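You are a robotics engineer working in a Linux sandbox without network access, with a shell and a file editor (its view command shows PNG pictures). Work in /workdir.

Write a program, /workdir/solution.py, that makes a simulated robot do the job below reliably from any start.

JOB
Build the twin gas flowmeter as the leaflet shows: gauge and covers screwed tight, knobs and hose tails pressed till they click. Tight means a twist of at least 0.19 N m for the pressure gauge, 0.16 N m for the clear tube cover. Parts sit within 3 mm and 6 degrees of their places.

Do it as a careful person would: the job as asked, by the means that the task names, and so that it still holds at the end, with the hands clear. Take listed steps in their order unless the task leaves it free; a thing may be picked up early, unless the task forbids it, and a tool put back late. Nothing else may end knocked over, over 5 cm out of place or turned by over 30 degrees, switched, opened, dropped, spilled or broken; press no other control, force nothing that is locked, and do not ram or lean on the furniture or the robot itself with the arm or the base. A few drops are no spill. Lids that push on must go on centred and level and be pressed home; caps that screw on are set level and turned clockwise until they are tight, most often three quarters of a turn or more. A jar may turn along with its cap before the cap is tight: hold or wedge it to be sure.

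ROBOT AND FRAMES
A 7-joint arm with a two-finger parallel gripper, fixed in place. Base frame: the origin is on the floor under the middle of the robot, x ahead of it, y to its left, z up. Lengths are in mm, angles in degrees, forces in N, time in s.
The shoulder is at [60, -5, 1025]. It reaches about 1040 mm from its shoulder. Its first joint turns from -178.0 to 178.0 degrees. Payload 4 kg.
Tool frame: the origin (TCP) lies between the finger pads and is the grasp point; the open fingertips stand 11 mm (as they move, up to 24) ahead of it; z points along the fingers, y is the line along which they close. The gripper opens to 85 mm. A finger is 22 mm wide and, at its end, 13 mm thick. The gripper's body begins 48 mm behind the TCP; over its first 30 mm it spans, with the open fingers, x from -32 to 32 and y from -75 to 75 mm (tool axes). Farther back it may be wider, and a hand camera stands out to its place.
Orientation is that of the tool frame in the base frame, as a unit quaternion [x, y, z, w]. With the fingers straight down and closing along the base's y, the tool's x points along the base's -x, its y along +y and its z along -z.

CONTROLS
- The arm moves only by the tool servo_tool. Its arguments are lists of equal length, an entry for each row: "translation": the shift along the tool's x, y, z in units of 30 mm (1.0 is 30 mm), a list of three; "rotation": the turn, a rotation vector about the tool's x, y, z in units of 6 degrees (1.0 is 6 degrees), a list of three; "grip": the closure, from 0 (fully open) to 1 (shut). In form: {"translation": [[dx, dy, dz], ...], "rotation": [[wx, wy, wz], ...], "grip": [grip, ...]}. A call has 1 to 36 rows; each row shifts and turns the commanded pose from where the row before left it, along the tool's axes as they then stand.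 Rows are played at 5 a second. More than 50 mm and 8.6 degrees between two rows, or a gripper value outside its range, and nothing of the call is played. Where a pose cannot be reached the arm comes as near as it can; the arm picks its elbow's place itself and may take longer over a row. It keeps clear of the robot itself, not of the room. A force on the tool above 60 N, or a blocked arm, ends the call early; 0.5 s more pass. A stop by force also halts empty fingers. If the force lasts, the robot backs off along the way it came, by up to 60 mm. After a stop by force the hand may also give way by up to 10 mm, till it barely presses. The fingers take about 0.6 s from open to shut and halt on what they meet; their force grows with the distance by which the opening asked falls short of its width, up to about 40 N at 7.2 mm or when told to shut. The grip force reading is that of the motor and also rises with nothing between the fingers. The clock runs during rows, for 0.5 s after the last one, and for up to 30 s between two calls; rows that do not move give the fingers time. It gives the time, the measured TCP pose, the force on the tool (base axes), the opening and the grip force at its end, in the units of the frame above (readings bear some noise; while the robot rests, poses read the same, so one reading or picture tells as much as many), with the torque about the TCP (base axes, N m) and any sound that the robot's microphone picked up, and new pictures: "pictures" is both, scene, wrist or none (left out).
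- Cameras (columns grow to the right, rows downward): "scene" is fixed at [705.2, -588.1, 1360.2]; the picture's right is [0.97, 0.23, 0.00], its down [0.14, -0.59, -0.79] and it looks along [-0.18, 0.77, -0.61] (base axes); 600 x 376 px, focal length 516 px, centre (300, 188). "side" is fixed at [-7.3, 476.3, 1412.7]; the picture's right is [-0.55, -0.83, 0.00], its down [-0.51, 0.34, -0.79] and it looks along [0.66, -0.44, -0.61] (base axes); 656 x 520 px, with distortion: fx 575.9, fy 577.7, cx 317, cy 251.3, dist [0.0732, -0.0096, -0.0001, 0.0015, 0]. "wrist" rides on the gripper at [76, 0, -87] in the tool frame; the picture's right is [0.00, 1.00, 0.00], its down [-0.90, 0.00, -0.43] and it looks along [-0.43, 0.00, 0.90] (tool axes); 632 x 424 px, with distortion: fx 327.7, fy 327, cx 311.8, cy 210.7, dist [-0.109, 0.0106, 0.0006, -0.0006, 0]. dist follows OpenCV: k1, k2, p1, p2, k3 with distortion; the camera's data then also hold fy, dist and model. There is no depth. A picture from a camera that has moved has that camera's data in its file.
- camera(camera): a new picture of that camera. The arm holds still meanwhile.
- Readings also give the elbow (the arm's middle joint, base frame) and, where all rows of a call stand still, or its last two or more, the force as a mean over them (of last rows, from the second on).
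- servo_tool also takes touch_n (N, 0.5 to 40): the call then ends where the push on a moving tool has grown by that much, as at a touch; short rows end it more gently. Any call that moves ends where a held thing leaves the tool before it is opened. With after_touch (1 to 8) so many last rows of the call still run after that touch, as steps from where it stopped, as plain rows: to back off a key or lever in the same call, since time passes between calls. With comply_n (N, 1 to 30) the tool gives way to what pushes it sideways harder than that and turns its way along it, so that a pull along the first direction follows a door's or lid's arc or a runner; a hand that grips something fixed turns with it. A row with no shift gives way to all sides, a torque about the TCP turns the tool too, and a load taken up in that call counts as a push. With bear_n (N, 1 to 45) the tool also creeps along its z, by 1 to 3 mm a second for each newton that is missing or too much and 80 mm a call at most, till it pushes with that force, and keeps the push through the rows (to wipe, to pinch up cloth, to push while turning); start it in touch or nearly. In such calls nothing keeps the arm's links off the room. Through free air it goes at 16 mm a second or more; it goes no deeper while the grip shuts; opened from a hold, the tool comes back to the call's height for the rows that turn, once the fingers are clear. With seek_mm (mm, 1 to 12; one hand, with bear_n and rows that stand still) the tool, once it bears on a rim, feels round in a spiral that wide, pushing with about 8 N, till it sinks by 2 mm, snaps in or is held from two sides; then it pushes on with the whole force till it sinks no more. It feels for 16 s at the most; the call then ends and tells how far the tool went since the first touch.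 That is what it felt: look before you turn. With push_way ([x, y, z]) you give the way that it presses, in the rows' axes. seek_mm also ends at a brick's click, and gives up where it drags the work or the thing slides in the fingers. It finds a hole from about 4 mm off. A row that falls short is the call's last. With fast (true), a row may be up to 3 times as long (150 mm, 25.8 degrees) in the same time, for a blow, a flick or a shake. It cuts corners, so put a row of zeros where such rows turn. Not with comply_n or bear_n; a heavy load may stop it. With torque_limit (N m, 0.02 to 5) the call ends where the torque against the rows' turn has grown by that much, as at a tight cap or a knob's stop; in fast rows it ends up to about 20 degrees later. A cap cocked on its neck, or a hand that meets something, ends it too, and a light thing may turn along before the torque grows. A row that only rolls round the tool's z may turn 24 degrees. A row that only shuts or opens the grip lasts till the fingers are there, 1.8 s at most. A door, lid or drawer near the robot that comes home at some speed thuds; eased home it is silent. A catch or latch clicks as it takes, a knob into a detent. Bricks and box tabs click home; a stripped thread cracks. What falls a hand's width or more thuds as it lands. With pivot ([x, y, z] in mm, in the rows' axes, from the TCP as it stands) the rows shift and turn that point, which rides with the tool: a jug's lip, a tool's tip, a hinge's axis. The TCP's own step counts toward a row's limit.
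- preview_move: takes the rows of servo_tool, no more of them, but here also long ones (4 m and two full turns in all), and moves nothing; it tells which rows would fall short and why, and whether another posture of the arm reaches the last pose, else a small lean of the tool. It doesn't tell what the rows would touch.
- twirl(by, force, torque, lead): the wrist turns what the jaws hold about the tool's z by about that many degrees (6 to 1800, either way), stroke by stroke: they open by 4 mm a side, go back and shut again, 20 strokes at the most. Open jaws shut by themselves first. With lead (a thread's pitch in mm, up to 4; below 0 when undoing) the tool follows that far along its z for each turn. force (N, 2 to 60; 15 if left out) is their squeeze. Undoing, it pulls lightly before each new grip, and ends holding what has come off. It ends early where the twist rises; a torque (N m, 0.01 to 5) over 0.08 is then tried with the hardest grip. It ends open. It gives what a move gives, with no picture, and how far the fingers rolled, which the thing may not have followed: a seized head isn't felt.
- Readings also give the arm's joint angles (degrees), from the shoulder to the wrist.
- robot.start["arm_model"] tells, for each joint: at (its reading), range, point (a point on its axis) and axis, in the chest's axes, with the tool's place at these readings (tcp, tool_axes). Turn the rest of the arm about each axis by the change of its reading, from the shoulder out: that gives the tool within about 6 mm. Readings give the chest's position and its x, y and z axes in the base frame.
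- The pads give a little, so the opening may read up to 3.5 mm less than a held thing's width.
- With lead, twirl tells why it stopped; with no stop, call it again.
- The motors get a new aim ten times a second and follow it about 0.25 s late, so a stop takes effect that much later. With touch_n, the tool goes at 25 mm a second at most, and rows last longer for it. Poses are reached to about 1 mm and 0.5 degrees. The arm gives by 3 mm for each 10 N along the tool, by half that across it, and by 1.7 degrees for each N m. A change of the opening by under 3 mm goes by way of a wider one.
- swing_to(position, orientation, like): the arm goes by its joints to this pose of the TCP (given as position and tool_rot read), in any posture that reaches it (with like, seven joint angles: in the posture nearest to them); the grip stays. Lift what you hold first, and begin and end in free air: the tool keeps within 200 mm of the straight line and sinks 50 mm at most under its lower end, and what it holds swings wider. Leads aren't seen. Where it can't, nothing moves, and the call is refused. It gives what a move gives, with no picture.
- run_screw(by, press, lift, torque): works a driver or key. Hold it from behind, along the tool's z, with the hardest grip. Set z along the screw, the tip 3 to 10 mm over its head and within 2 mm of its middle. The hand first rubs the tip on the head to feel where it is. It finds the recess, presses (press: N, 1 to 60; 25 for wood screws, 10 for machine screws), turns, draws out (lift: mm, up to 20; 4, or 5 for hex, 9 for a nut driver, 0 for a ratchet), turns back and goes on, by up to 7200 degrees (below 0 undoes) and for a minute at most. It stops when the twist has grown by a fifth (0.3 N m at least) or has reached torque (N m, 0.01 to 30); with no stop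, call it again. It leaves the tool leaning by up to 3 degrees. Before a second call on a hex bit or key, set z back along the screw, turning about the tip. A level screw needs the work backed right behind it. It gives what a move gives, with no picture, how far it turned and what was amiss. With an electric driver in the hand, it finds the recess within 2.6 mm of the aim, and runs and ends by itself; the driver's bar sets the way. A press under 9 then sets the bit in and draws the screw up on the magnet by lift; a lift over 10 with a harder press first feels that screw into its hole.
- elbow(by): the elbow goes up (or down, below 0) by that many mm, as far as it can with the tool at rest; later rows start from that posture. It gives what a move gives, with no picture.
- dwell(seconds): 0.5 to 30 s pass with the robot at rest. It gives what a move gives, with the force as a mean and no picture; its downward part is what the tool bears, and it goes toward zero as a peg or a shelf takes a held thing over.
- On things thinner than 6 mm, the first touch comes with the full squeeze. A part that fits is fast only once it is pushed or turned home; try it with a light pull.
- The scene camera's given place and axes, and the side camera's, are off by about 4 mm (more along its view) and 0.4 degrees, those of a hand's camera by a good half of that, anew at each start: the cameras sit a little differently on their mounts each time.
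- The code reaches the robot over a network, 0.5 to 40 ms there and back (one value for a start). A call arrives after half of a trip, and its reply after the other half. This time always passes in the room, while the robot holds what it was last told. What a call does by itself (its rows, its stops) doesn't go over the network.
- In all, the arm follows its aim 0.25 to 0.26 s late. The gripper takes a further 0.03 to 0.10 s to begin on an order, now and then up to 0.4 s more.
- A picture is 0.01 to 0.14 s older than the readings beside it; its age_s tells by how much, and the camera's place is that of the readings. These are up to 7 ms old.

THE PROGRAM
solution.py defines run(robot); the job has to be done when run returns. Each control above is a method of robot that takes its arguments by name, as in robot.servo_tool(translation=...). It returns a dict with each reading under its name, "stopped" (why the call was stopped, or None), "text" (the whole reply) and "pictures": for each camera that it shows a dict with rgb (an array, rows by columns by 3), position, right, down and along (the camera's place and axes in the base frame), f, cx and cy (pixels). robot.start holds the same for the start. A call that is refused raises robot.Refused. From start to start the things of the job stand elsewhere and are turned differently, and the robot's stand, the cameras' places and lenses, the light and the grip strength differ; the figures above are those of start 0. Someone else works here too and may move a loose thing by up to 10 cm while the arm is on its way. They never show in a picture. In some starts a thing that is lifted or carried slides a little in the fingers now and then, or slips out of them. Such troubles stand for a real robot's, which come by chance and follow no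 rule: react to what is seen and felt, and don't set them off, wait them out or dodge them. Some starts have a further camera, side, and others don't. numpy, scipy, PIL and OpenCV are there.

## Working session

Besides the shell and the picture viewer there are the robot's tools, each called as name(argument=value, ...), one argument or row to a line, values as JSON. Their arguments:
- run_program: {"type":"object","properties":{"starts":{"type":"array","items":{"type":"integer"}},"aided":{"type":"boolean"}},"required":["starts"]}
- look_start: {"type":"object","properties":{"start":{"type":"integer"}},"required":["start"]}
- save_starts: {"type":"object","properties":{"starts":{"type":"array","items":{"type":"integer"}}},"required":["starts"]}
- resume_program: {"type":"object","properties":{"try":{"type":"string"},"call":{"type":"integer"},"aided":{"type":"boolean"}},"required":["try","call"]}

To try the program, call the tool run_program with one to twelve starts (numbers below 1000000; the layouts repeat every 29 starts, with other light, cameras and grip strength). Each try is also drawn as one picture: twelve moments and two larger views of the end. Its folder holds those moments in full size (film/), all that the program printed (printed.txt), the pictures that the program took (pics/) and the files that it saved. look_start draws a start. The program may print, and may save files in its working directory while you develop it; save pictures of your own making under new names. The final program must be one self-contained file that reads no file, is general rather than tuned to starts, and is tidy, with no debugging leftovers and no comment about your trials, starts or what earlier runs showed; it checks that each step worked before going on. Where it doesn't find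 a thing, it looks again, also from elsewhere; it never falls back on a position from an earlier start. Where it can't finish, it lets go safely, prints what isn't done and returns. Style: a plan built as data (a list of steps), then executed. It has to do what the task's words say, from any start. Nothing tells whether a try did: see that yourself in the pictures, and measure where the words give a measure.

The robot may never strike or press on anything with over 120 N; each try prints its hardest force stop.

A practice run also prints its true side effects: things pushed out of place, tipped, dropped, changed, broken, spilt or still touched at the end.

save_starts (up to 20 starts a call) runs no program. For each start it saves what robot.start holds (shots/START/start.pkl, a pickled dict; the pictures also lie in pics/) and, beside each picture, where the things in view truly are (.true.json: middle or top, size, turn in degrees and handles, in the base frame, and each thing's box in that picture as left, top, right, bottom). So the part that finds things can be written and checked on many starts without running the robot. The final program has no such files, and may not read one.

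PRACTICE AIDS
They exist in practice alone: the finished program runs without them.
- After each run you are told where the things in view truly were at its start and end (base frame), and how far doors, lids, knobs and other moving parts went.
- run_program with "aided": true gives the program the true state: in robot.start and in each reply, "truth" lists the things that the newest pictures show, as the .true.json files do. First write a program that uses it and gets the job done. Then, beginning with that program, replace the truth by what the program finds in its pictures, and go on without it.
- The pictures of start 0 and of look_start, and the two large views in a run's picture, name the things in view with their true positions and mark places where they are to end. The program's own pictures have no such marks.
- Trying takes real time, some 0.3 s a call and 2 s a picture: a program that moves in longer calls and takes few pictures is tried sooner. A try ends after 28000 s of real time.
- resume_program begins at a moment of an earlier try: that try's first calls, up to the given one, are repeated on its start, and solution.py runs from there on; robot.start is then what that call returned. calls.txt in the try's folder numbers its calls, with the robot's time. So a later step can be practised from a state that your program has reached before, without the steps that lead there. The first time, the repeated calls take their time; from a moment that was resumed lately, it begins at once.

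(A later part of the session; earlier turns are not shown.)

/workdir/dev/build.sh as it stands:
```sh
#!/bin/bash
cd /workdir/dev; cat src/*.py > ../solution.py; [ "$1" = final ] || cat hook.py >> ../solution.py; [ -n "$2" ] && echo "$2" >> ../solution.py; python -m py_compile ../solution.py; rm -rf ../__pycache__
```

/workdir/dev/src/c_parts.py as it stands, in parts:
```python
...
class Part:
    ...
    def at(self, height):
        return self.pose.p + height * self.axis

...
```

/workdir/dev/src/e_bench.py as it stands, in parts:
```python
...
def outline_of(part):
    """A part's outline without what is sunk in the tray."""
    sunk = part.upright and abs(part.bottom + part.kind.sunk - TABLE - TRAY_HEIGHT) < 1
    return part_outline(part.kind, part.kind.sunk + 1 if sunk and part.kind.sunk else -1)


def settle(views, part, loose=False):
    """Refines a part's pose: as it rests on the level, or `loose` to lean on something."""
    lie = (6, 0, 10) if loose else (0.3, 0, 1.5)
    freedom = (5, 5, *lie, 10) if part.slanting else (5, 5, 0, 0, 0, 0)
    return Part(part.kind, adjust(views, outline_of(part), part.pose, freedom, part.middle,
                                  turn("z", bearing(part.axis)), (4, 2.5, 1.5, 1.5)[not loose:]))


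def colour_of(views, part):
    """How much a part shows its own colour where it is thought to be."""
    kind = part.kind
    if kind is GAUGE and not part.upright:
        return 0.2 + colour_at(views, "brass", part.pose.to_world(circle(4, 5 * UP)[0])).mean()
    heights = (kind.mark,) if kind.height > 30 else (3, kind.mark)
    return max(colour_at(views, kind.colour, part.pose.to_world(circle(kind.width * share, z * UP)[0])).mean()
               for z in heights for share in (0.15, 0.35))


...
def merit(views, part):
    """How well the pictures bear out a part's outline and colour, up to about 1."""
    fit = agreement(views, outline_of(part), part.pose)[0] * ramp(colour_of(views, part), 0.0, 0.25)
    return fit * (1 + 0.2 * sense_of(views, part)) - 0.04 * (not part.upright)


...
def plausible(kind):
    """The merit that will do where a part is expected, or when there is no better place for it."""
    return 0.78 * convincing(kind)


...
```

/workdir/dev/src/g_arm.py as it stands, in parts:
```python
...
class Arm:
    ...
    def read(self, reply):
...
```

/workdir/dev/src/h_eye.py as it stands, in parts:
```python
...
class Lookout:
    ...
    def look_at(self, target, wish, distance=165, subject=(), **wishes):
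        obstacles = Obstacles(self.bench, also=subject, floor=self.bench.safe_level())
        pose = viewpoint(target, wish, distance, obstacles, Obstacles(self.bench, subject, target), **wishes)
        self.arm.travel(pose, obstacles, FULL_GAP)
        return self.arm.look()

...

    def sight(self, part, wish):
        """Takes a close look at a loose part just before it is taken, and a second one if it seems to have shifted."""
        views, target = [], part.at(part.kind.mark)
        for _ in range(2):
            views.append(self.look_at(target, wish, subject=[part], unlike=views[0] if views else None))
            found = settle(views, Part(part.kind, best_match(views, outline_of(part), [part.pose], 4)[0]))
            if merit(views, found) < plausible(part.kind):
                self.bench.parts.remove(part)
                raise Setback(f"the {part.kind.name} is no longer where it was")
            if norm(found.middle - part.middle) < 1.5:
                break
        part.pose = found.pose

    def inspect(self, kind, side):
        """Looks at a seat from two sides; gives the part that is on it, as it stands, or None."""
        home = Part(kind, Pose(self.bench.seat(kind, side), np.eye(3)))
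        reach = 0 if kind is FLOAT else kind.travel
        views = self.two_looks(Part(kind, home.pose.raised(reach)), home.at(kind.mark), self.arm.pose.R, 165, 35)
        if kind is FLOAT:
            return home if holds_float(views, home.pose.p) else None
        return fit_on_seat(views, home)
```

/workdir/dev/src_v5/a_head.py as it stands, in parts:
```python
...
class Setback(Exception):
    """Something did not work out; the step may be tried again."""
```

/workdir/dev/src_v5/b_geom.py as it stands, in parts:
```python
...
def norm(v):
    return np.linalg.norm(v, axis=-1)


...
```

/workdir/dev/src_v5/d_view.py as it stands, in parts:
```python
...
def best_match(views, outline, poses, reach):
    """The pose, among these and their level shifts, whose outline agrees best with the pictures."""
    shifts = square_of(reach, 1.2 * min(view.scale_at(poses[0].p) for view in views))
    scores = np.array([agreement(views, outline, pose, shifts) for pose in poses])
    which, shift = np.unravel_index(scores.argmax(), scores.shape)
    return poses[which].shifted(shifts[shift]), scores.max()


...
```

View /workdir/v/a.png

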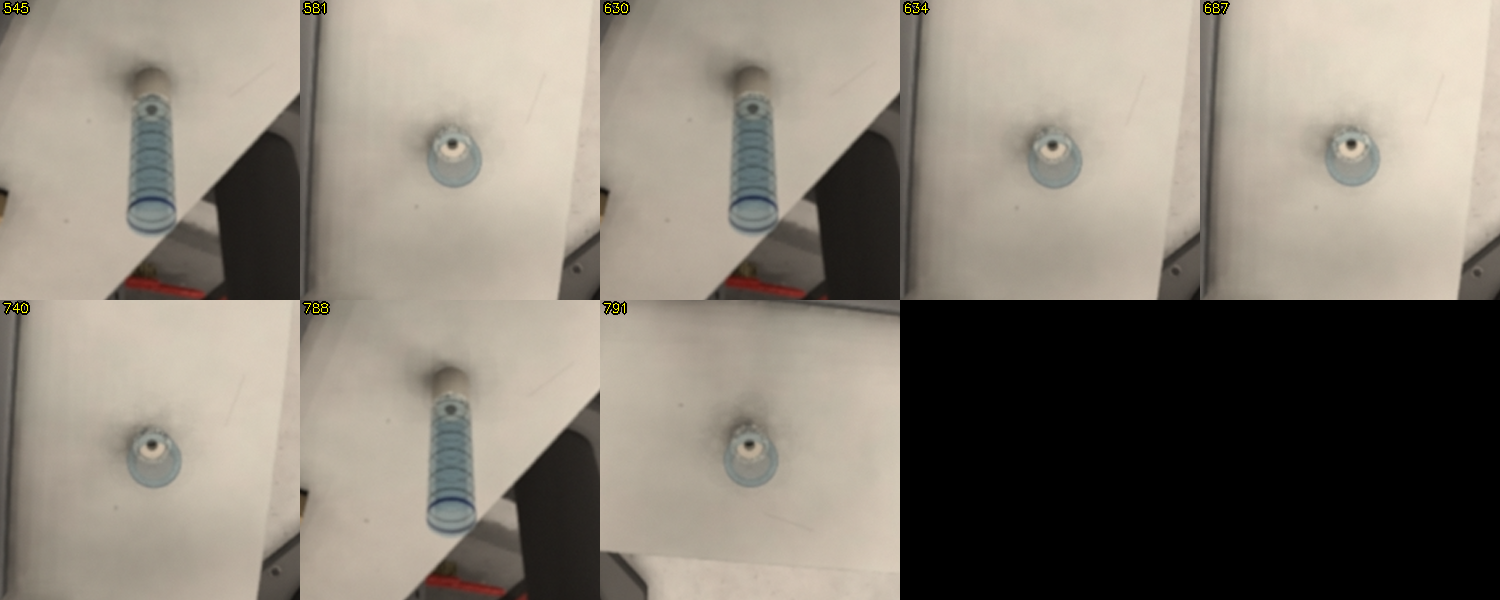

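```bash
cd /workdir/dev; cat ../runs/032_start25/printed.txt; ./lg 032_start25 'tube' 200 | head -50; cat src/f_plan.py
```

```text
press the left hose tail till it clicks: the hose tail slipped out of the fingers
press the left hose tail till it clicks: the hose tail does not sit in its place
stand the left scale tube in its cup: the scale tube does not sit in its place
stand the left scale tube in its cup: not in sight: scale tube
stand the left scale tube in its cup: not in sight: scale tube
put the stopper on the left tube: the fingers did not close on the stopper
screw the left tube cover tight: the tube cover does not catch its thread
The flowmeter is built.
 68 #46 search tube False True => [] (2s)
 1222 #628 sight <tube [664. 286. 784.] s0 err[0.3 -0.3 0.] t0> .. m0.53
 1232 #635 take <tube [664. 286. 784.] s0 err[0.3 -0.3 0.] t0> => T(P[661. 278. 845.] az70 t40 > P[943. 26. 865.] az2 t40 w16+13 ) (1s)
 1232 #635 SLID scale tube 19.2
 1242 #641 bring tube -1 => T(P[661. 278. 845.] az70 t40 > P[943. 26. 865.] az2 t40 w16+13 ) (1s)
 1339 #691 inspect tube -1 (1s)
 1339 #691 /push_in/confirm SETBACK the scale tube does not sit in its place
 1378 #718 take_stock => . missing ['scale tube'] (2s)
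 1420 #731 inspect tube -1 (1s)
 1420 #731 search tube False False => [] (2s)
 1468 #741 study <tube [844. 7. 768.] s66 err[-93.3 -24.1 -36.4] t62> => [<tube [841. 6. 838.] s0 err[-96.5 -24.9 34.] t62> 0.01] m0.01 (8s)
 1468 #741 search tube True False => . (59s)
 1518 #772 search tube False False => [] (7s)
 1518 #772 search tube True False => [] (38s)
 1518 #772 /recover/find_missing SETBACK not in sight: scale tube
 1587 #799 take_stock => . missing ['scale tube'] (3s)
 1630 #812 inspect tube -1 (1s)
 1630 #812 search tube False False => [] (3s)
 1678 #822 study <tube [844. 6. 764.] s77 err[-93.1 -25.5 -40.] t62> => [<tube [839. 7. 836.] s74 err[-97.6 -24.4 32.2] t62> 0.03] m0.03 (9s)
 1678 #822 search tube True False => . (63s)
 1730 #853 search tube False False => [] (7s)
 1730 #853 search tube True False => [] (35s)
 1730 #853 /recover/find_missing SETBACK not in sight: scale tube
 1800 #880 take_stock => . missing ['scale tube'] (2s)
 1843 #893 inspect tube -1
 1843 #893 search tube False False => [] (3s)
 1891 #903 study <tube [844. 6. 763.] s74 err[-92.6 -25.4 -40.8] t62> => [<tube [839. 8. 838.] s78 err[-97.6 -22.8 34.3] t62> 0.01] m0.01 (7s)
 1891 #903 search tube True False => . (55s)
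 1942 #934 search tube False False => [] (9s)
 1989 #943 study <tube [954. 31. 812.] s108 err[16.9 -0.1 8.] t62> => [<tube [938. 31. 805.] s67 err[1.1 -0.1 1.5] t62> 0.4] m0.40 (6s)
 1989 #943 search tube True False => [] (34s)
 1989 #943 plan_turning <tube [938. 31. 805.] s67 err[1.1 -0.1 1.5] t62> [0] 2.5
 1989 #943 take <tube [938. 31. 805.] s67 err[1.1 -0.1 1.5] t62>
 1989 #943 set_out <tube [938. 31. 805.] s67 err[1.1 -0.1 1.5] t62> [0] 2.5
 1989 #943 plan_turning <tube [938. 31. 805.] s67 err[1.1 -0.1 1.5] t62> [90 -90] 2.5 => T(P[939. 31. 828.] az-1 t40 > P[679. 39. 769.] az-71 t17 w16+13 )
 2001 #947 sight <tube [938. 30. 806.] s69 err[1.4 -0.6 1.6] t62> .. m0.40
 2001 #947 plan_turning <tube [938. 30. 806.] s69 err[1.4 -0.6 1.6] t62> [90 -90] 2.5 => T(P[936. 30. 827.] az-1 t40 > P[677. 53. 769.] az79 t19 w16+13 )
 2011 #955 take <tube [938. 30. 806.] s69 err[1.4 -0.6 1.6] t62> => T(P[936. 30. 827.] az-1 t40 > P[677. 53. 769.] az79 t19 w16+13 ) (1s)
 2025 #962 put_down P[677. 53. 769.] az79 t19 => <tube [677. 47. 774.] s90 err[-259.7 16.5 -29.7] t62>
 2036 #970 study <tube [677. 47. 774.] s90 err[0.3 0.5 26.3] t90> => [<tube [678. 48. 748.] s92 err[0.8 1.2 -0.4] t90> 0.54] m0.57 (1s)
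 2036 #970 find_again <tube [677. 47. 774.] s90 err[0.3 0.5 26.3] t90> => <tube [678. 48. 748.] s92 err[0.8 1.2 -0.4] t90> (1s)
 2036 #970 set_out <tube [938. 30. 806.] s69 err[261.4 -16.6 57.6] t90> [90 -90] 2.5 => <tube [678. 48. 748.] s92 err[0.8 1.2 -0.4] t90> (2s)
 2036 #970 turn_over <tube [938. 30. 806.] s69 err[261.4 -16.6 57.6] t90> => <tube [678. 48. 748.] s92 err[0.8 1.2 -0.4] t90> (2s)
 2036 #970 plan_turning <tube [678. 48. 748.] s92 err[0.8 1.2 -0.4] t90> [0] 2.5 => T(P[679. 56. 770.] az80 t-35 > P[668. 69. 787.] az-71 t57 w16+13 )
 2043 #973 sight <tube [678. 50. 747.] s92 err[0.9 2.6 -0.6] t90> .. m0.22
 2043 #973 plan_turning <tube [678. 50. 747.] s92 err[0.9 2.6 -0.6] t90> [0] 2.5 => T(P[680. 60. 770.] az80 t-35 > P[668. 70. 789.] az-71 t57 w16+13 )
 2052 #980 take <tube [678. 50. 747.] s92 err[0.9 2.6 -0.6] t90> => T(P[680. 60. 770.] az80 t-35 > P[668. 70. 789.] az-71 t57 w16+13 ) (1s)
 2072 #988 put_down P[668. 70. 789.] az-71 t57 => <tube [676. 47. 783.] s0 err[-1.3 0.2 34.8] t90>
 2086 #996 study <tube [676. 47. 783.] s0 err[-1.3 1.2 2.8] t0> => [<tube [677. 46. 780.] s0 err[-0.4 0.2 0.] t0> 0.34] m0.34 (2s)
 2086 #996 find_again <tube [676. 47. 783.] s0 err[-1.3 1.2 2.8] t0> => <tube [677. 46. 780.] s0 err[-0.4 0.2 0.] t0> (2s)
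# ---------------------------------------------------------------- choosing grips, viewpoints and paths

LOOK_MARGIN, TRAVEL_MARGIN, FINGER_MARGIN, SNUG_MARGIN, BRUSHING_MARGIN = 12.0, 15.0, 2.5, 0.8, -1.5
WIDE_PLAY, RELEASE_PLAY, SNUG_PLAY = 13.0, 7.0, 4.0
HANDY_REACH = 790.0
SKEWS = (90, 20, -20, 40, -40, 65, -65)     # angles to a lying part at which it may be taken in a tight place


@dataclass
class Transfer:
    """How a part is taken and where it is put."""
    pick: Pose
    place: Pose
    opening: float
    width: float
    sweep: tuple = (0, 0)   # how far the hand may turn from `place` about the part, either way
    give: float = 0.0       # how much narrower than `width` the part gets if the fingers square it

    def leeway(self, pose):
        """How far the hand may still turn from a pose: clockwise, and back."""
        low, high = self.sweep
        angle = wrapped(azimuth_of(pose.R) - azimuth_of(self.place.R) - (low + high) / 2)
        return (high - low) / 2 + angle, (high - low) / 2 - angle


def foot_in_hand(kind, axis, stretch, width, floors, asides=range(-14, 15), overhang=0.0):
    """Where a part's foot should be in the tool frame for the longest hold, and that hold's length.

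    `axis` is the part's in the tool frame. The middle of the `stretch` that may be held comes to one of `asides`
    from the pads' middle. `floors` pairs each tilt that the tool will have with the height that the pads must
    then keep over the part's lowest point. A hold may lie past the pads' ends by `overhang`.
    """
    (low, high), tip = stretch, fingertip(width)
    middles = np.array([(x, 0, tip - depth) for x in asides for depth in np.arange(-6, 24, 0.5)])
    feet = middles - (low + high) / 2 * axis
    spine = feet[:, None] + np.linspace(0, kind.height, 12)[:, None] * axis
    allowed = ((abs(spine[..., 0]) > 22) | (spine[..., 2] > tip - PAD_LENGTH - 8)).all(1)       # clear of the links
    for tilt, floor in floors:
        up = tool_up(tilt)
        lowest = min(np.array([side * PAD_HALF_WIDTH, 0, tip]) @ up for side in (1, -1))
        allowed &= lowest - feet @ up + lift_of(kind, np.array([norm(np.cross(axis, up)), 0, axis @ up])) >= floor
    half, along = (high - low) / 2, axis
    if abs(axis[1]) > 0.7:
        half, along = min(kind.body[0][0], kind.body[-1][0]), tool_up(floors[0][0])
    line = middles[:, None] + np.arange(0.25 - half, half, 0.5)[:, None] * along
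    inside = (ramp(PAD_HALF_WIDTH - abs(line[..., 0]), 0, 4) * ramp(tip + overhang - line[..., 2], 0, 1)
              * ramp(line[..., 2] - tip + PAD_LENGTH - 8, 0, 1))
    hold = inside.sum(1) / 2 * allowed
    centring = abs((line[..., 0] * inside).sum(1) / (inside.sum(1) + 1e-9)) + abs(tip - 11 - middles[:, 2]) / 4
    best = (np.minimum(hold, 24) - 0.05 * centring).argmax()
    return feet[best], hold[best]


def strain(pose, points, obstacles, headroom, margin=FINGER_MARGIN):
    """How awkward a pose of the hand is; infinite where it is not to be had."""
    free = min(ease(pose), ease(pose.raised(headroom)))
    room = obstacles.clearance(pose.to_world(points)) if free > 0 else -1
    snags = sum(norm(pose.p - snag.p) < 12 and abs(pose.R[:, 1] @ snag.R[:, 1]) > 0.9 for snag in obstacles.snags)
    if room < margin or snags > 1:
        return np.inf
    return max(0, 8 - room) ** 2 / 5 + max(0, 20 - free) / 10 + 10 * snags


def round_about(point, step):
    return bearing(point - SHOULDER) + np.arange(-180, 181, step)


def holding(foot, azimuth, tilt, foot_in_tool):
    R = attitude(azimuth, tilt)
    return Pose(foot - R @ foot_in_tool, R)


def easiest(poses, *conditions):
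    costs = [strain(pose, *conditions) for pose in poses]
    costs = [cost + abs(joints_for(pose)[6]) / 300 if cost < np.inf else cost for cost, pose in zip(costs, poses)]
    return min(costs), poses[int(np.argmin(costs))]


def cheapest(options):
    return min(options, key=lambda option: option[0])


def best_pick(part, azimuths, tilt, foot, width, obstacles, margin=FINGER_MARGIN):
    """The cost, the pose and the opening of the easiest way to get the fingers round a part."""
    poses, options = [holding(part.pose.p, azimuth, tilt, foot) for azimuth in azimuths], []
    for play in (WIDE_PLAY, RELEASE_PLAY, SNUG_PLAY)[:2 + (margin < FINGER_MARGIN)]:
        opening = min(width + play, FULL_GAP)
        cost, pose = easiest(poses, hand_points(width, opening), obstacles, 30, margin)
        options.append((cost + 25 / play - 25 / WIDE_PLAY, pose, opening))
    return cheapest(options)


def best_sweep(poses, points, obstacles, headroom, travel):
    """Of poses round a screwed part, the widest free run and the pose in it at which to set the part on."""
    labels, count = ndimage.label([strain(pose, points, obstacles, travel) < 5 for pose in poses])
    if not count:
        return np.inf, None, None
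    run = np.flatnonzero(labels == np.bincount(labels[labels > 0]).argmax())
    cost, place = easiest([poses[i] for i in run], points, obstacles, headroom)
    at, span = poses.index(place), 10 * (len(run) - 1)
    return cost + 400 / min(span + 1, 200), place, (10 * (run[0] - at), 10 * (run[-1] - at))


def approach_height(kind):
    """How far above its seat a part's foot is clear of everything fitted before it, even if it has slid down."""
    top = STOPPER.seat[2] + STOPPER.height - kind.seat[2] if kind is COVER else kind.travel
    return top + max(14, kind.slack + 3)


def plan_fitting(bench, part, side):
    """The best way to take an upright part to its seat, or None."""
    kind, seat = part.kind, bench.seat(part.kind, side)
    at_pick, at_seat = Obstacles(bench, [part], part.pose.p), Obstacles(bench, [part], seat)
    headroom, points = approach_height(kind), hand_points(kind.width + RELEASE_PLAY)
    if kind is FLOAT:
        seat, headroom = bench.mouth(kind, side) - kind.pad_floor * UP, 20
    best, least, steepest = None, np.inf, 60
    for tilt, spare in product(range(0, 61, 5), (0, 3, 6)):
        foot, hold = foot_in_hand(kind, tool_up(tilt), kind.band, kind.width, [(tilt, kind.pad_floor + spare)])
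        cost = tilt / 15 + 25 / max(hold, 0.1)
        if hold < 4 or cost >= least or tilt > steepest:
            continue
        poses = [holding(seat, azimuth, tilt, foot) for azimuth in round_about(seat, 10)]
        at_place, place, sweep = (best_sweep(poses, points, at_seat, headroom, kind.travel) if kind.twist
                                  else (*easiest(poses, points, at_seat, headroom), (0, 0)))
        if cost + at_place < least:
            steepest = min(steepest, max(tilt + 15, 45))
            at_start, pick, opening = best_pick(part, round_about(part.pose.p, 15), tilt, foot, kind.width, at_pick)
            if cost + at_place + at_start < least:
                best, least = Transfer(pick, place, opening, kind.width, sweep), cost + at_place + at_start
    return best


def can_be_stood_up(part, obstacles):
    """Whether there is room to take a lying part with the hand tilted far enough to set it upright."""
    poses = [Pose(lifted(part.middle[:2], TABLE + 29), attitude(bearing(part.axis) + back, tilt))
             for back, tilt in ((180, 55), (0, -35))]
    return (obstacles.clearance(part.surface(), table=False) > 15
            and easiest(poses, hand_points(part.kind.width + WIDE_PLAY), obstacles, 30)[0] < 2)


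def plan_set_down(held, width, tilt, spots, obstacles):
    """The cost and the pose of the best way to put a held part on one of the spots, with the tool at `tilt`."""
    kind, points, best = held.kind, hand_points(min(width + WIDE_PLAY, FULL_GAP)), (np.inf, None)
    for count, spot in enumerate(spots[:150:3]):
        poses = []
        for azimuth in round_about(spot, 15):
            rest = Part(kind, resting(kind, attitude(azimuth, tilt) @ held.axis, spot[:2], TABLE, kind.height / 2))
            if not rest.slanting or can_be_stood_up(rest, obstacles):
                pose = holding(rest.pose.p, azimuth, tilt, held.pose.p)
                poses.append(pose.raised(max(0, TABLE + 2.5 - pose.to_world(points)[:, 2].min())))
        if poses:
            best = cheapest([best, easiest(poses, points, obstacles, 40)])
        if best[0] < 1.5 + count / 4:
            break
    return best


def ways_to_take(part, obstacles, snug):
    """Sets of azimuths from which the hand can close on a part, with the stretch that it holds and the width."""
    kind, (radius, *stretch) = part.kind, part.kind.bulk
    if part.upright and kind.clear:
        stretch = kind.band
    if not part.slanting:
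        return [(np.r_[round_about(part.pose.p, 20), obstacles.squared_to(part.middle)], stretch, 2 * radius)]
    ways = [([bearing(part.axis) + side], stretch, 2 * radius) for side in range(0, 360, 30 if part.cocked else 180)]
    for skew in SKEWS if snug and abs(part.axis[2]) < 0.3 else ():
        across, along = abs(cos(skew)), abs(sin(skew))
        width = min(2 * kind.radius * across + kind.height * along, 2 * (kind.radius + PAD_HALF_WIDTH * along) / across)
        if width + SNUG_PLAY <= FULL_GAP and (skew == 90 or kind.height * along < 30):
            ways += [([bearing(part.axis) + skew + side], (0, kind.height), width) for side in (0, 180)]
    return ways


def picks_for_turning(part, slants, obstacles, margin):
    """Ways to take a part so that it can be put down at one of `slants` from upright, with their costs."""
    kind, snug = part.kind, margin < FINGER_MARGIN
    floors = (1.2, 3, 7, BLOCK_SLABS[0][2] + 1, TRAY_HEIGHT + 1) if snug else (1.5, 3, 6, 9)
    asides = ([0], [-4], [4], [-7], [7], [-9], [9], [-14], [14]) if snug else (range(-14, 15),)
    for (azimuths, stretch, width), tilt in product(ways_to_take(part, obstacles, snug), range(-40, 61, 5)):
        axis = attitude(azimuths[0], tilt).T @ part.axis
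        endwise, askew = abs(axis[1]) > 0.95, 0.2 < abs(axis[1]) <= 0.95
        afters = [wrapped(lean_of(axis) - slant) for slant in slants]
        afters = [max(tilt, 0)] if endwise else [tilt] if askew and not part.cocked else afters
        afters = [after for after in afters if -42 < after < 62 and not (snug and abs(after - tilt) > 55)]
        handy = [azimuth for azimuth in azimuths if ease(Pose(part.middle + 15 * UP, attitude(azimuth, tilt))) > -8]
        for after, floor, aside in product(afters if handy else (), floors, asides[:1] if askew else asides):
            limits = [(tilt, floor), (after, -1.5 if kind is FLOAT else min(floor, 2.5))]
            foot, hold = foot_in_hand(kind, axis, stretch, width, limits, aside, snug * kind.radius / 7)
            if hold > 3:
                cost, pick, opening = best_pick(part, handy, tilt, foot, width, obstacles, margin)
                cost += 25 / hold + (abs(tilt) + abs(after)) / 30 + snug * abs(aside[0]) / 5 + 6 * askew
                if cost < np.inf:
                    yield cost, pick, opening, width, after, askew * (width - min(2 * kind.bulk[0], kind.height))


def plan_turning(bench, part, slants, margin, without=()):
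    """The best way to take a part and put it down in the open at one of `slants` from upright, or None."""
    obstacles = Obstacles(bench, [part, *without])
    picks = sorted(picks_for_turning(part, slants, obstacles, margin), key=lambda option: option[0])
    spots = bench.free_spots(part, obstacles) if picks else []
    best, least = None, np.inf
    for cost, pick, opening, width, after, give in picks[:8]:
        if cost < least - 1:
            at_place, place = plan_set_down(part.gripped(pick), width, after, spots, obstacles)
            if cost + at_place < least:
                best, least = Transfer(pick, place, opening, width, give=give), cost + at_place
    return best


def ways_out(bench, part):
    """Level shifts by which a part can slide out into the open."""
    obstacles, surface = Obstacles(bench, [part]), part.surface() + UP
    least = min(obstacles.clearance(surface, table=False), 0) - 1
    for azimuth in np.r_[obstacles.squared_to(part.middle), np.arange(0, 360, 30)]:
        for shift in np.arange(10, 300, 10)[:, None] * heading(azimuth):
            room = obstacles.clearance(surface + shift, table=False)
            if room < least or not bench.is_over_table(part.middle + shift, -25):
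                break
            if room > 20 and norm(shift) > 25 and norm((part.middle + shift - SHOULDER)[:2]) < HANDY_REACH:
                yield shift
                break


def plan_nudge(bench, part):
    """Where the shut fingers begin and end a push that slides a part towards the open, and its shift; or None."""
    points, obstacles, on_the_way = hand_points(0), Obstacles(bench), Obstacles(bench, [part])
    azimuths, options = np.r_[round_about(part.middle, 20), on_the_way.squared_to(part.middle)], []
    for shift, azimuth, tilt in product(ways_out(bench, part), azimuths, range(0, 46, 15)):
        way, R = unit(shift), attitude(azimuth, tilt)
        rear = part.middle + way * ((part.surface() - part.middle) @ way).min()
        for behind, aside in product((19, 35), (0, 6, -6, 11, -11)):
            tip = rear - behind * way + aside * np.cross(UP, way)
            start = Pose(lifted(tip[:2], part.bottom + 2 + PAD_HALF_WIDTH * sin(tilt)) - fingertip(0) * R[:, 2], R)
            cost = norm(shift) / 40 + abs(aside) / 4 + tilt / 20 + strain(start, points, obstacles, 30, SNUG_MARGIN)
            if cost < np.inf:
                pushes = list(takewhile(lambda push: strain(start.shifted((behind - 12 + push) * way), points,
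                                                            on_the_way, 30, SNUG_MARGIN) < np.inf,
                                        np.arange(0, norm(shift) + 1, 10)))
                if len(pushes) > 1:
                    options.append((cost + (norm(shift) - pushes[-1]) / 3, start,
                                    start.shifted((behind - 12 + pushes[-1]) * way), pushes[-1] * way))
    return cheapest(options)[1:] if options else None


def viewpoint(target, wish, distance, obstacles, screens, unlike=None, slant=0.0):
    """A free pose, turned as nearly like `wish` as may be, from which the camera has `target` in plain sight.

    If it can be, the line of sight is at least `slant` from the vertical and well away from that of the view `unlike`.
    """
    options = []
    for R in [wish] + [attitude(azimuth, tilt) for azimuth in round_about(target, 20) for tilt in range(-30, 61, 10)]:
        sight = R @ CAMERA_AXES @ unit(np.array([0, -0.1, 1]))
        apart = np.degrees(np.arccos(min(sight @ unit(target - unlike.camera().p), 1))) if unlike else 90
        hidden = screens.clearance(target - np.arange(15, 160, 5)[:, None] * sight) < 8
        cost = norm(spin_of(wish.T @ R)) + 12 * (max(0, slant - slant_of(-sight)) + max(0, 35 - apart)) + 400 * hidden
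        options += [(cost + further, Pose(target - (distance + further) * sight - R @ CAMERA_AT, R))
                    for further in (0, 20, 45, 80, 130)]
    for _, pose in sorted(options, key=lambda option: option[0]):
        if (ease(pose) > 3 and joints_for(pose)[5] > 28
                and obstacles.clearance(pose.to_world(hand_points(FULL_GAP))) > LOOK_MARGIN):
            return pose
    raise Setback("there is no place to look from")


def straight(start, goal, step):
    """Poses along the straight way, close enough together for one row each."""
    about = spin_of(start.R.T @ goal.R)
    count = 1 + int(max(norm(goal.p - start.p) / step, norm(about) / 8))
    return [Pose(start.p + (goal.p - start.p) * i / count, start.R @ spin(about * i / count))
            for i in range(1, count + 1)]


def between(start, goal):
    """Poses along the joints' straight way, close enough together for one row each."""
    a, b = joints_for(start), joints_for(goal)
    count = 1 + int(max(norm(goal.p - start.p) / 25, abs(a - b).max() / 6, norm(spin_of(start.R.T @ goal.R)) / 6))
    return [pose_for(a + (b - a) * i / count) for i in range(1, count + 1)]


def route(start, goal, obstacles, hand, held):
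    """The lowest free way up, across and down for the hand's points and a held part: its two corners, or None."""
    load, slack = (held.surface(), held.kind.slack) if held else (np.zeros((0, 3)), 0)

    def room(pose):
        return obstacles.clearance(np.vstack([pose.to_world(hand), pose.to_world(load) - slack * UP]))

    def climbs(low, high):
        least = min(room(low) - 0.5, 5)
        return all(room(within_reach(low.raised(rise))) > least for rise in np.arange(10, high.p[2] - low.p[2], 10))

    for level in np.arange(min(start.p[2], goal.p[2]), TABLE + 440, 12):
        first, last = (within_reach(pose.raised(max(0, level - pose.p[2]))) for pose in (start, goal))
        if (all(room(pose) > TRAVEL_MARGIN for pose in [first, last] + between(first, last))
                and climbs(start, first) and climbs(goal, last)):
            return first, last
    return None
```

```bash
cd /workdir/dev; cat src/a_head.py src/g_arm.py; cat ../runs/032_start8/printed.txt; ./lg 032_start8 'stopper' 200 | head -50
```

```text
"""Builds the twin gas flowmeter from its loose parts, by hand camera and touch.

Lengths are in mm, angles in degrees, forces in N and torques in N m.
"""
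from collections import Counter
from contextlib import suppress
from dataclasses import dataclass, field
from functools import cached_property, lru_cache
from itertools import combinations, product, takewhile

import cv2
import numpy as np
from scipy import ndimage
from scipy.spatial.transform import Rotation

UP = np.array([0.0, 0.0, 1.0])


class Setback(Exception):
    """Something did not work out; the step may be tried again."""


# ---------------------------------------------------------------- moving the arm

class Arm:
    """Moves that are reckoned from the measured pose, the latest readings, and what the hand holds."""

    def __init__(self, robot):
        self.robot, self.optics = robot, Optics()
        self.opening, self.clicked = FULL_GAP, False
        self.held, self.width = None, 0.0       # the part in the hand, posed in the tool frame, and its width
        self.read(robot.start)

    def read(self, reply):
        self.pose = Pose(np.array(reply["position"], float), Rotation.from_quat(reply["tool_rot"]).as_matrix())
        self.gap, self.joints = reply["finger_gap"], np.array(reply["joint angles"])
        self.force = np.array(reply.get("mean force", reply["contact_force"]), float)
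        self.torque, self.stopped = np.array(reply["ft_torque"], float), reply.get("stopped")
        self.clicked |= any(sound in str(reply.get("heard")) for sound in ("snap", "click"))
        if self.held and self.gap < 0.4 * min(self.width, 2 * self.held.kind.radius):
            name, self.held = self.held.kind.name, None
            raise Setback(f"the {name} slipped out of the fingers")

    @property
    def foot(self):
        """Where the held part's foot is, unless it has slid."""
        return self.pose.to_world(self.held.pose.p)

    def follow(self, poses, **limits):
        """Goes through poses, a row to each; tells whether it got to the end."""
        path = [self.pose]
        for pose in poses:
            path += straight(path[-1], pose, 45)
        steps = list(zip(path, path[1:]))
        for first in range(0, len(steps), 36):
            rows = steps[first:first + 36]
            self.read(self.robot.servo_tool(
                translation=[(a.to_local(b.p) / 30).tolist() for a, b in rows],
                rotation=[(spin_of(a.R.T @ b.R) / 6).tolist() for a, b in rows],
                grip=[float(np.clip(1 - self.opening / FULL_GAP, 0, 1))] * len(rows), **limits))
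            if self.stopped:
                return False
        return True

    def move(self, goal, step=20.0, rest=0, **limits):
        return self.follow(straight(self.pose, goal, step) + [goal] * rest, **limits)

    def lift(self, by, step, **limits):
        return self.move(self.pose.raised(by), step, **limits)

    def set_fingers(self, opening):
        self.opening = min(opening, FULL_GAP)
        self.follow([self.pose] * 3)

    def glide(self, point, target, heights, touch):
        """Brings a point of the tool down on `target` by way of heights over it; False if it meets something."""
        return all(self.move(self.pose.shifted(target + height * UP - self.pose.to_world(point)), 2.5, touch_n=touch)
                   for height in heights)

    def rise(self):
        self.lift(20, 8)
        self.move(aloft(self.pose))

    def swing(self, goal):
        """Goes to a pose by way of free air, and gets the arm into its usual posture there."""
        self.rise()
        for drawn_in in (0, 40, 90):
            over = aloft(goal).shifted(-drawn_in * heading(bearing(wrist_of(goal))))
            try:
                self.read(self.robot.swing_to(position=over.p.tolist(), like=joints_for(over).tolist(),
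                                              orientation=Rotation.from_matrix(over.R).as_quat().tolist()))
            except self.robot.Refused:
                self.follow(between(self.pose, aloft(pose_for(joints_for(self.pose) * [1, 1, 1, 1, 0.5, 1, 0.5]))))
                continue
            self.follow(straight(self.pose, aloft(goal), 20) + straight(aloft(goal), goal, 20))
            return
        raise Setback("the arm finds no way")

    def in_posture(self):
        return abs(self.joints[2]) < 45 and self.joints[5] > 10 and abs(self.joints[6] - joints_for(self.pose)[6]) < 35

    def straighten(self):
        """Puts the elbow back on top."""
        if abs(self.joints[2]) > 25:
            self.read(self.robot.elbow(by=150))

    def travel(self, goal, obstacles, opening=None):
        """Takes the hand and its load to a free pose, and sets the fingers on the way."""
        hand = hand_points(round(self.gap), round(opening or self.gap))
        corners = route(self.pose, goal, obstacles, hand, self.held)
        if corners is None:
            raise Setback("there is no free way for the hand")
        first, last = corners
        arrived = norm(first.p - self.pose.p) < 1 or self.move(first)
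        self.opening = opening or self.opening
        if not (arrived and self.follow(between(self.pose, last) + [last])):
            raise Setback(f"the move was cut short ({self.stopped})")
        self.straighten()
        if norm(self.pose.p - last.p) > 10 or norm(spin_of(self.pose.R.T @ last.R)) > 4 or not self.in_posture():
            self.swing(last)
        if norm(self.pose.p - last.p) > 2.5 and norm(goal.p - last.p) > 1:
            self.move(last)
        if not self.move(goal, 15):
            raise Setback(f"the move was cut short ({self.stopped})")

    def look(self):
        picture = self.robot.camera(camera="wrist")["pictures"]["wrist"]
        return View(picture, self.pose.p, self.gap, self.optics)


press the right hose tail till it clicks: the hose tail slipped out of the fingers
stand the left scale tube in its cup: the scale tube does not go in
put the stopper on the right tube: the stopper slipped out of the fingers
put the stopper on the right tube: the stopper is no longer where it was
put the stopper on the right tube: the stopper slipped out of the fingers
put the stopper on the right tube: the stopper slipped out of the fingers
screw the left tube cover tight: the tube cover does not catch its thread
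The flowmeter is built.
 124 #71 study <stopper [251. 479. 750.] s0 err[-0.2 -0.2 -0.1] t0> => [<stopper [251. 479. 750.] s0 err[0.1 0.1 -0.1] t0> 0.55] m0.55 (1s)
 139 #80 study <stopper [582. 442. 750.] s0 err[0.2 -0.1 -0.1] t0> => [<stopper [582. 442. 750.] s0 err[0. 0.3 -0.1] t0> 0.58] m0.58 (1s)
 139 #80 search stopper False False => [] (3s)
 1157 #713 sight <stopper [582. 442. 750.] s0 err[0.2 -0.1 -0.1] t0> .. m0.56
 1166 #720 take <stopper [582. 442. 750.] s0 err[0.2 -0.1 -0.1] t0> => T(P[585. 445. 774.] az40 t5 > P[699. 90. 889.] az8 t5 w21+13 ) (1s)
 1175 #725 bring stopper -1 => T(P[585. 445. 774.] az40 t5 > P[699. 90. 889.] az8 t5 w21+13 ) (1s)
 1216 #745 inspect stopper -1 => <stopper [694. 90. 865.] s1 err[0.4 -0.2 -0.4] t0> (1s)
 1216 #745 confirm stopper -1 (1s)
 1216 #745 push_in stopper -1 (2s)
 1229 #751 sight <stopper [251. 479. 750.] s0 err[0.3 -0.1 -0.1] t0> .. m0.52
 1238 #758 take <stopper [251. 479. 750.] s0 err[0.3 -0.1 -0.1] t0> => T(P[251. 479. 773.] az68 t0 > P[629. -16. 888.] az-2 t0 w21+13 ) (1s)
 1246 #761 /push_in/bring/carry SETBACK the stopper slipped out of the fingers
 1283 #788 take_stock => . missing ['stopper'] (2s)
 1298 #796 inspect stopper 1 (1s)
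 1305 #802 inspect stopper -1 => <stopper [694. 90. 865.] s0 err[0.3 -0.3 -0.2] t0> (1s)
 1312 #808 search stopper False False => [] (1s)
 1335 #815 study <stopper [577. 147. 751.] s90 err[0. 0.3 -0.3] t90> => [<stopper [577. 147. 750.] s89 err[0.2 0.4 -0.7] t90> 0.46] m0.49 (1s)
 1335 #815 search stopper True False => [] (13s)
 1335 #815 plan_turning <stopper [577. 147. 750.] s89 err[0.2 0.4 -0.7] t90> [0] 2.5
 1335 #815 take <stopper [577. 147. 750.] s89 err[0.2 0.4 -0.7] t90>
 1335 #815 set_out <stopper [577. 147. 750.] s89 err[0.2 0.4 -0.7] t90> [0] 2.5
 1335 #815 plan_turning <stopper [577. 147. 750.] s89 err[0.2 0.4 -0.7] t90> [90 -90] 2.5 => T(P[574. 146. 767.] az19 t0 > P[577. 193. 767.] az-10 t1 w21+13 ) (1s)
 1340 #818 sight <stopper [577. 147. 750.] s89 err[0.2 0.3 -0.7] t90> .. m0.52
 1340 #818 plan_turning <stopper [577. 147. 750.] s89 err[0.2 0.3 -0.7] t90> [90 -90] 2.5 => T(P[574. 146. 767.] az20 t0 > P[576. 193. 767.] az-10 t1 w21+13 ) (1s)
 1350 #825 take <stopper [577. 147. 750.] s89 err[0.2 0.3 -0.7] t90> => T(P[574. 146. 767.] az20 t0 > P[576. 193. 767.] az-10 t1 w21+13 ) (2s)
 1360 #832 put_down P[576. 193. 767.] az-10 t1 => <stopper [580. 192. 750.] s90 err[3.1 45.3 -0.8] t90>
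 1368 #839 study <stopper [580. 192. 750.] s90 err[0.1 1.3 -0.8] t90> => [<stopper [580. 191. 751.] s88 err[-0.1 -0.1 -0.3] t90> 0.45] m0.46 (1s)
 1368 #839 find_again <stopper [580. 192. 750.] s90 err[0.1 1.3 -0.8] t90> => <stopper [580. 191. 751.] s88 err[-0.1 -0.1 -0.3] t90> (1s)
 1368 #839 set_out <stopper [577. 147. 750.] s89 err[-2.8 -43.7 -0.7] t90> [90 -90] 2.5 => <stopper [580. 191. 751.] s88 err[-0.1 -0.1 -0.3] t90> (3s)
 1368 #839 turn_over <stopper [577. 147. 750.] s89 err[-2.8 -43.7 -0.7] t90> => <stopper [580. 191. 751.] s88 err[-0.1 -0.1 -0.3] t90> (3s)
 1368 #839 plan_turning <stopper [580. 191. 751.] s88 err[-0.1 -0.1 -0.3] t90> [0] 2.5 => T(P[565. 194. 768.] az169 t-35 > P[603. 247. 766.] az86 t53 w21+13 )
 1376 #843 /push_in/bring/turn_over/set_out/take/sight SETBACK the stopper is no longer where it was
 1410 #870 take_stock => . missing ['stopper'] (2s)
 1419 #876 inspect stopper 1 (1s)
 1426 #882 inspect stopper -1 => <stopper [695. 90. 865.] s0 err[0.5 -0.1 -0.3] t0> (1s)
 1433 #888 search stopper False False => [] (2s)
 1452 #894 study <stopper [580. 191. 750.] s91 err[-0.1 -0.3 -0.6] t90> => [<stopper [580. 191. 750.] s89 err[0.1 -0.3 -0.6] t90> 0.43] m0.43 (1s)
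 1452 #894 search stopper True False => [] (11s)
 1452 #894 plan_turning <stopper [580. 191. 750.] s89 err[0.1 -0.3 -0.6] t90> [0] 2.5 => T(P[564. 194. 769.] az169 t-35 > P[622. 247. 766.] az70 t54 w21+13 )
 1459 #898 sight <stopper [580. 191. 750.] s89 err[-0.2 0. -0.6] t90> .. m0.29
 1459 #898 plan_turning <stopper [580. 191. 750.] s89 err[-0.2 0. -0.6] t90> [0] 2.5 => T(P[564. 194. 769.] az169 t-35 > P[622. 247. 766.] az70 t54 w21+13 )
 1473 #906 take <stopper [580. 191. 750.] s89 err[-0.2 0. -0.6] t90> => T(P[564. 194. 769.] az169 t-35 > P[622. 247. 766.] az70 t54 w21+13 ) (1s)
 1479 #909 /push_in/bring/turn_over/set_out/put_down/carry SETBACK the stopper slipped out of the fingers
 1513 #936 take_stock => . missing ['stopper'] (2s)
 1529 #945 inspect stopper 1 (1s)
 1536 #951 inspect stopper -1 => <stopper [695. 90. 865.] s0 err[0.6 -0. -0.3] t0> (1s)
 1543 #957 search stopper False False => [] (2s)
 1562 #963 study <stopper [546. 114. 750.] s180 err[-0.1 0.3 -0.1] t180> => [<stopper [546. 114. 750.] s180 err[0.2 -0.1 -0.1] t180> 0.5] m0.50 (1s)
 1562 #963 search stopper True False => [] (11s)
 1562 #963 plan_turning <stopper [546. 114. 750.] s180 err[0.2 -0.1 -0.1] t180> [0] 2.5
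```

```bash
cd /workdir/dev; cp -r src src_v6; cat ed.py; python - <<'E'
p='src/h_eye.py'; s=open(p).read()
a=s.index('    def sight(self'); b=s.index('    def inspect(self')
s=s[:a]+'''    def sight(self, part, wish):
        """Takes a close look at a loose part just before it is taken, and a second one if there is any doubt."""
        kind, target = part.kind, part.at(part.kind.mark)
        views = [self.look_at(target, wish, subject=[part])]
        self.bench.parts.remove(part)
        found = refind(views, part)
        if merit(views, found) < plausible(kind) or norm(found.middle - part.middle) > 1.5:
            views.append(self.look_at(target, wish, subject=[part], unlike=views[0]))
            found = refind(views, part)
        if merit(views, found) < plausible(kind):
            raise Setback(f"the {kind.name} is no longer where it was")
        part.pose = found.pose
        self.bench.parts.append(part)

'''+s[b:]
open(p,'w').write(s)
p='src/e_bench.py'; s=open(p).read()
s=s.replace('''def colour_of(views, part):''','''def refind(views, part):
    """The best fit of a part close to where it is thought to be."""
    return settle(views, Part(part.kind, best_match(views, outline_of(part), [part.pose], 4)[0]))


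def colour_of(views, part):''',1)
open(p,'w').write(s)
E
cat hook.py | head -80
```

```text
import glob
def path(k): return glob.glob(f'/workdir/dev/src/{k}_*.py')[0]
def sub(k,a,b):
    p=path(k); s=open(p).read(); assert s.count(a)==1,(p,a,s.count(a)); open(p,'w').write(s.replace(a,b))
def cut(k,a,b,new=''):
    """replace from the start of a up to the start of b"""
    p=path(k); s=open(p).read(); assert s.count(a)==1,(p,a,s.count(a)); i=s.index(a); j=s.index(b,i+1) if b else len(s); old=s[i:j]; open(p,'w').write(s[:i]+new+s[j:]); return old
# ---- dev hook
import pickle as _pk, time as _tm, traceback as _tb
np.set_printoptions(suppress=True,linewidth=220,precision=2)
_LOG=[]; _S=dict(truth=[],tag='',depth=0,f=open('log.txt','w'),t=0,n=0)
_NAMES={'rubber seal cup':CUP,'scale tube':TUBE,'red float':FLOAT,'white tube stopper':STOPPER,'pressure gauge':GAUGE,'clear tube cover':COVER,'green valve knob':KNOB,'brass hose tail':TAIL}
def _say(*a): print('%6.0f #%d'%(_S['t'],_S['n']),' '*_S['depth'],*a,file=_S['f'],flush=True)
def _ser(p): return (p.kind.name,p.pose.p,p.pose.R,p.side)
def _true(kind,mid):
    C=[t for t in _S['truth'] if _NAMES.get(t['name']) is kind]
    if not C: return ''
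    t=min(C,key=lambda t:norm(mid-t['centre'])); return 'err%s t%s'%((mid-t['centre']).round(1),t['tilt'])
def _fmt(x):
    if isinstance(x,Part): return '<%s %s s%.0f %s>'%(x.kind.name.split()[-1],x.middle.round(),slant_of(x.axis),_true(x.kind,x.middle))
    if isinstance(x,Kind): return x.name.split()[-1]
    if isinstance(x,Pose): return 'P%s az%.0f t%.0f'%(x.p.round(),azimuth_of(x.R),lean_of(x.R[2]))
    if isinstance(x,Transfer): return 'T(%s > %s w%.0f+%.0f %s)'%(_fmt(x.pick),_fmt(x.place),x.width,x.opening-x.width,np.array(x.sweep) if any(x.sweep) else '')
    if isinstance(x,(tuple,list)): return '.' if x and isinstance(x[0],(View,Step,tuple)) else '['+' '.join(_fmt(y) for y in x[:6])+']'
    if isinstance(x,(np.ndarray,float)): return str(np.round(x,2)) if np.size(x)<8 else '..'
    if isinstance(x,(int,str,bool,np.bool_)) or x is None: return str(x)
    return '.'
def _wrap(owner,name,after=None):
    f=owner[name] if isinstance(owner,dict) else getattr(owner,name)
    def g(*a,**k):
        old=_S['tag']; _S['tag']=old+'/'+name; _S['depth']+=1; t=_tm.process_time()
        if name in('study','sight'): _S['m']=[]
        try:
            r=f(*a,**k); _say(name,' '.join(s for s in map(_fmt,a) if s!='.'),'=>',_fmt(r),after(*a) if after else '','(%.0fs)'%(_tm.process_time()-t)); return r
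        except Setback as e:
            if not hasattr(e,'told'): e.told=1; _say(_S['tag'],'SETBACK',e)
            raise
        finally: _S['tag']=old; _S['depth']-=1
    if isinstance(owner,dict): owner[name]=g
    else: setattr(owner,name,g)
    return g
_merit=merit
def merit(v,p): m=_merit(v,p); _S.setdefault('m',[]).append(m); return m
class _Spy:
    def __init__(s,r): s.r=r; s.start=r.start; s.Refused=r.Refused
    def __getattr__(s,n):
        def f(**k):
            j=_S['job']; a=j.arm
            try: o=getattr(s.r,n)(**k)
            except s.Refused as e: _say('  . REFUSED',n,str(e)[:90]); raise
            _S['n']+=1; _S['t']=o.get('t',_S['t'])
            if n=='camera':
                T=o.get('truth') or []; _S['truth']=T['things'] if isinstance(T,dict) else T
                d=dict(o['pictures']['wrist']); d.update(p=a.pose.p,R=a.pose.R,gap=a.gap,truth=_S['truth'],name=_S['tag'],mount=a.optics.mount.copy(),n=_S['n'],
                    held=a.held and _ser(a.held),parts=[_ser(p) for p in j.bench.parts],block=j.bench.block and (j.bench.block.p,j.bench.block.R)); _LOG.append(d)
            elif n!='servo_tool' or o['stopped'] or o.get('heard') or any(w in _S['tag'] for w in('enter','tighten','put_down','nudge')) or _S['tag'].endswith(('screw_on','stroke','take')):
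                P=Pose(np.array(o['position']),Rotation.from_quat(o['tool_rot']).as_matrix())
                _say('  .',n[:5],'foot' if a.held else 'tcp',(P.to_world(a.held.pose.p) if a.held else P.p).round(1),'az%.0f'%azimuth_of(P.R),'F',o['contact_force'],'Tz',o['ft_torque'][2],o['ft_torque'][:2] if o['stopped'] else '','gap',o['finger_gap'],'q',np.array(o['joint angles'])[[2,4,5,6]].astype(int),o.get('heard') or '',(o['stopped'] or '')[:70])
            return o
        return f
_init=Job.__init__
def _i(s,r): _S['job']=s; _init(s,r)
Job.__init__=_i
def _cal(j,*a):
    T=[t for d in _LOG for t in d['truth'] if t['name']=='gas block']; b=j.bench.block
    return 'mount %s'%j.arm.optics.mount+(' err %s'%(b.p+4.5*b.R[:,1]-T[0]['centre'])[:2] if T else '')
_mm=lambda *a:'m%.2f'%max(_S['m'])
_after=dict(calibrate=_cal,take_stock=lambda j,*a:'missing %s'%[k.name for k in j.bench.missing()],enter=lambda j,m,*a:'foot-mouth %s'%(j.arm.foot-m),study=_mm,sight=_mm)
_new={}
for _c in (Job,Lookout):
  for _n in [n for n,f in vars(_c).items() if callable(f) and n[0]!='_' and n not in('presenting','look_at','two_looks','has_done','press','lower','let_go','sweep')]: _f=getattr(_c,_n); _new[_f]=_wrap(_c,_n,_after.get(_n))
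for _n in ('plan_turning',): _wrap(globals(),_n)
PLAN=[Step(s.words,_new[s.action],s.kind,s.side) for s in PLAN]
_run=run
def run(robot):
    try: _run(_Spy(robot))
    except Exception: print(_tb.format_exc()[-900:]); _say(_tb.format_exc())
    finally: _pk.dump(_LOG,open('log.pkl','wb'))
_sv=PLAN[0].action
def _sv2(j,*a):
    try: _sv(j,*a)
    finally:
        b=j.bench; t=lambda P:P and (P.p,P.R)
        _pk.dump(dict(block=t(b.block),tray=t(b.tray),leaflet=b.leaflet and (t(b.leaflet[0]),b.leaflet[1]),parts=[_ser(p) for p in b.parts],firm=b.firm),open('bench.pkl','wb'))
PLAN[0]=Step(PLAN[0].words,_sv2)
```

```bash
cd /workdir/dev; ./build.sh dev; awk 'length>120' src/*.py; tail -3 ../solution.py | cut -c1-100; df -h /workdir | tail -1; free -g | head -2
```

```text
        b=j.bench; t=lambda P:P and (P.p,P.R)
        _pk.dump(dict(block=t(b.block),tray=t(b.tray),leaflet=b.leaflet and (t(b.leaflet[0]),b.leafl
PLAN[0]=Step(PLAN[0].words,_sv2)
/dev/vda        252G   14G   68G  17% /
               total        used        free      shared  buff/cache   available
Mem:               3           0           3           0           0           3
```

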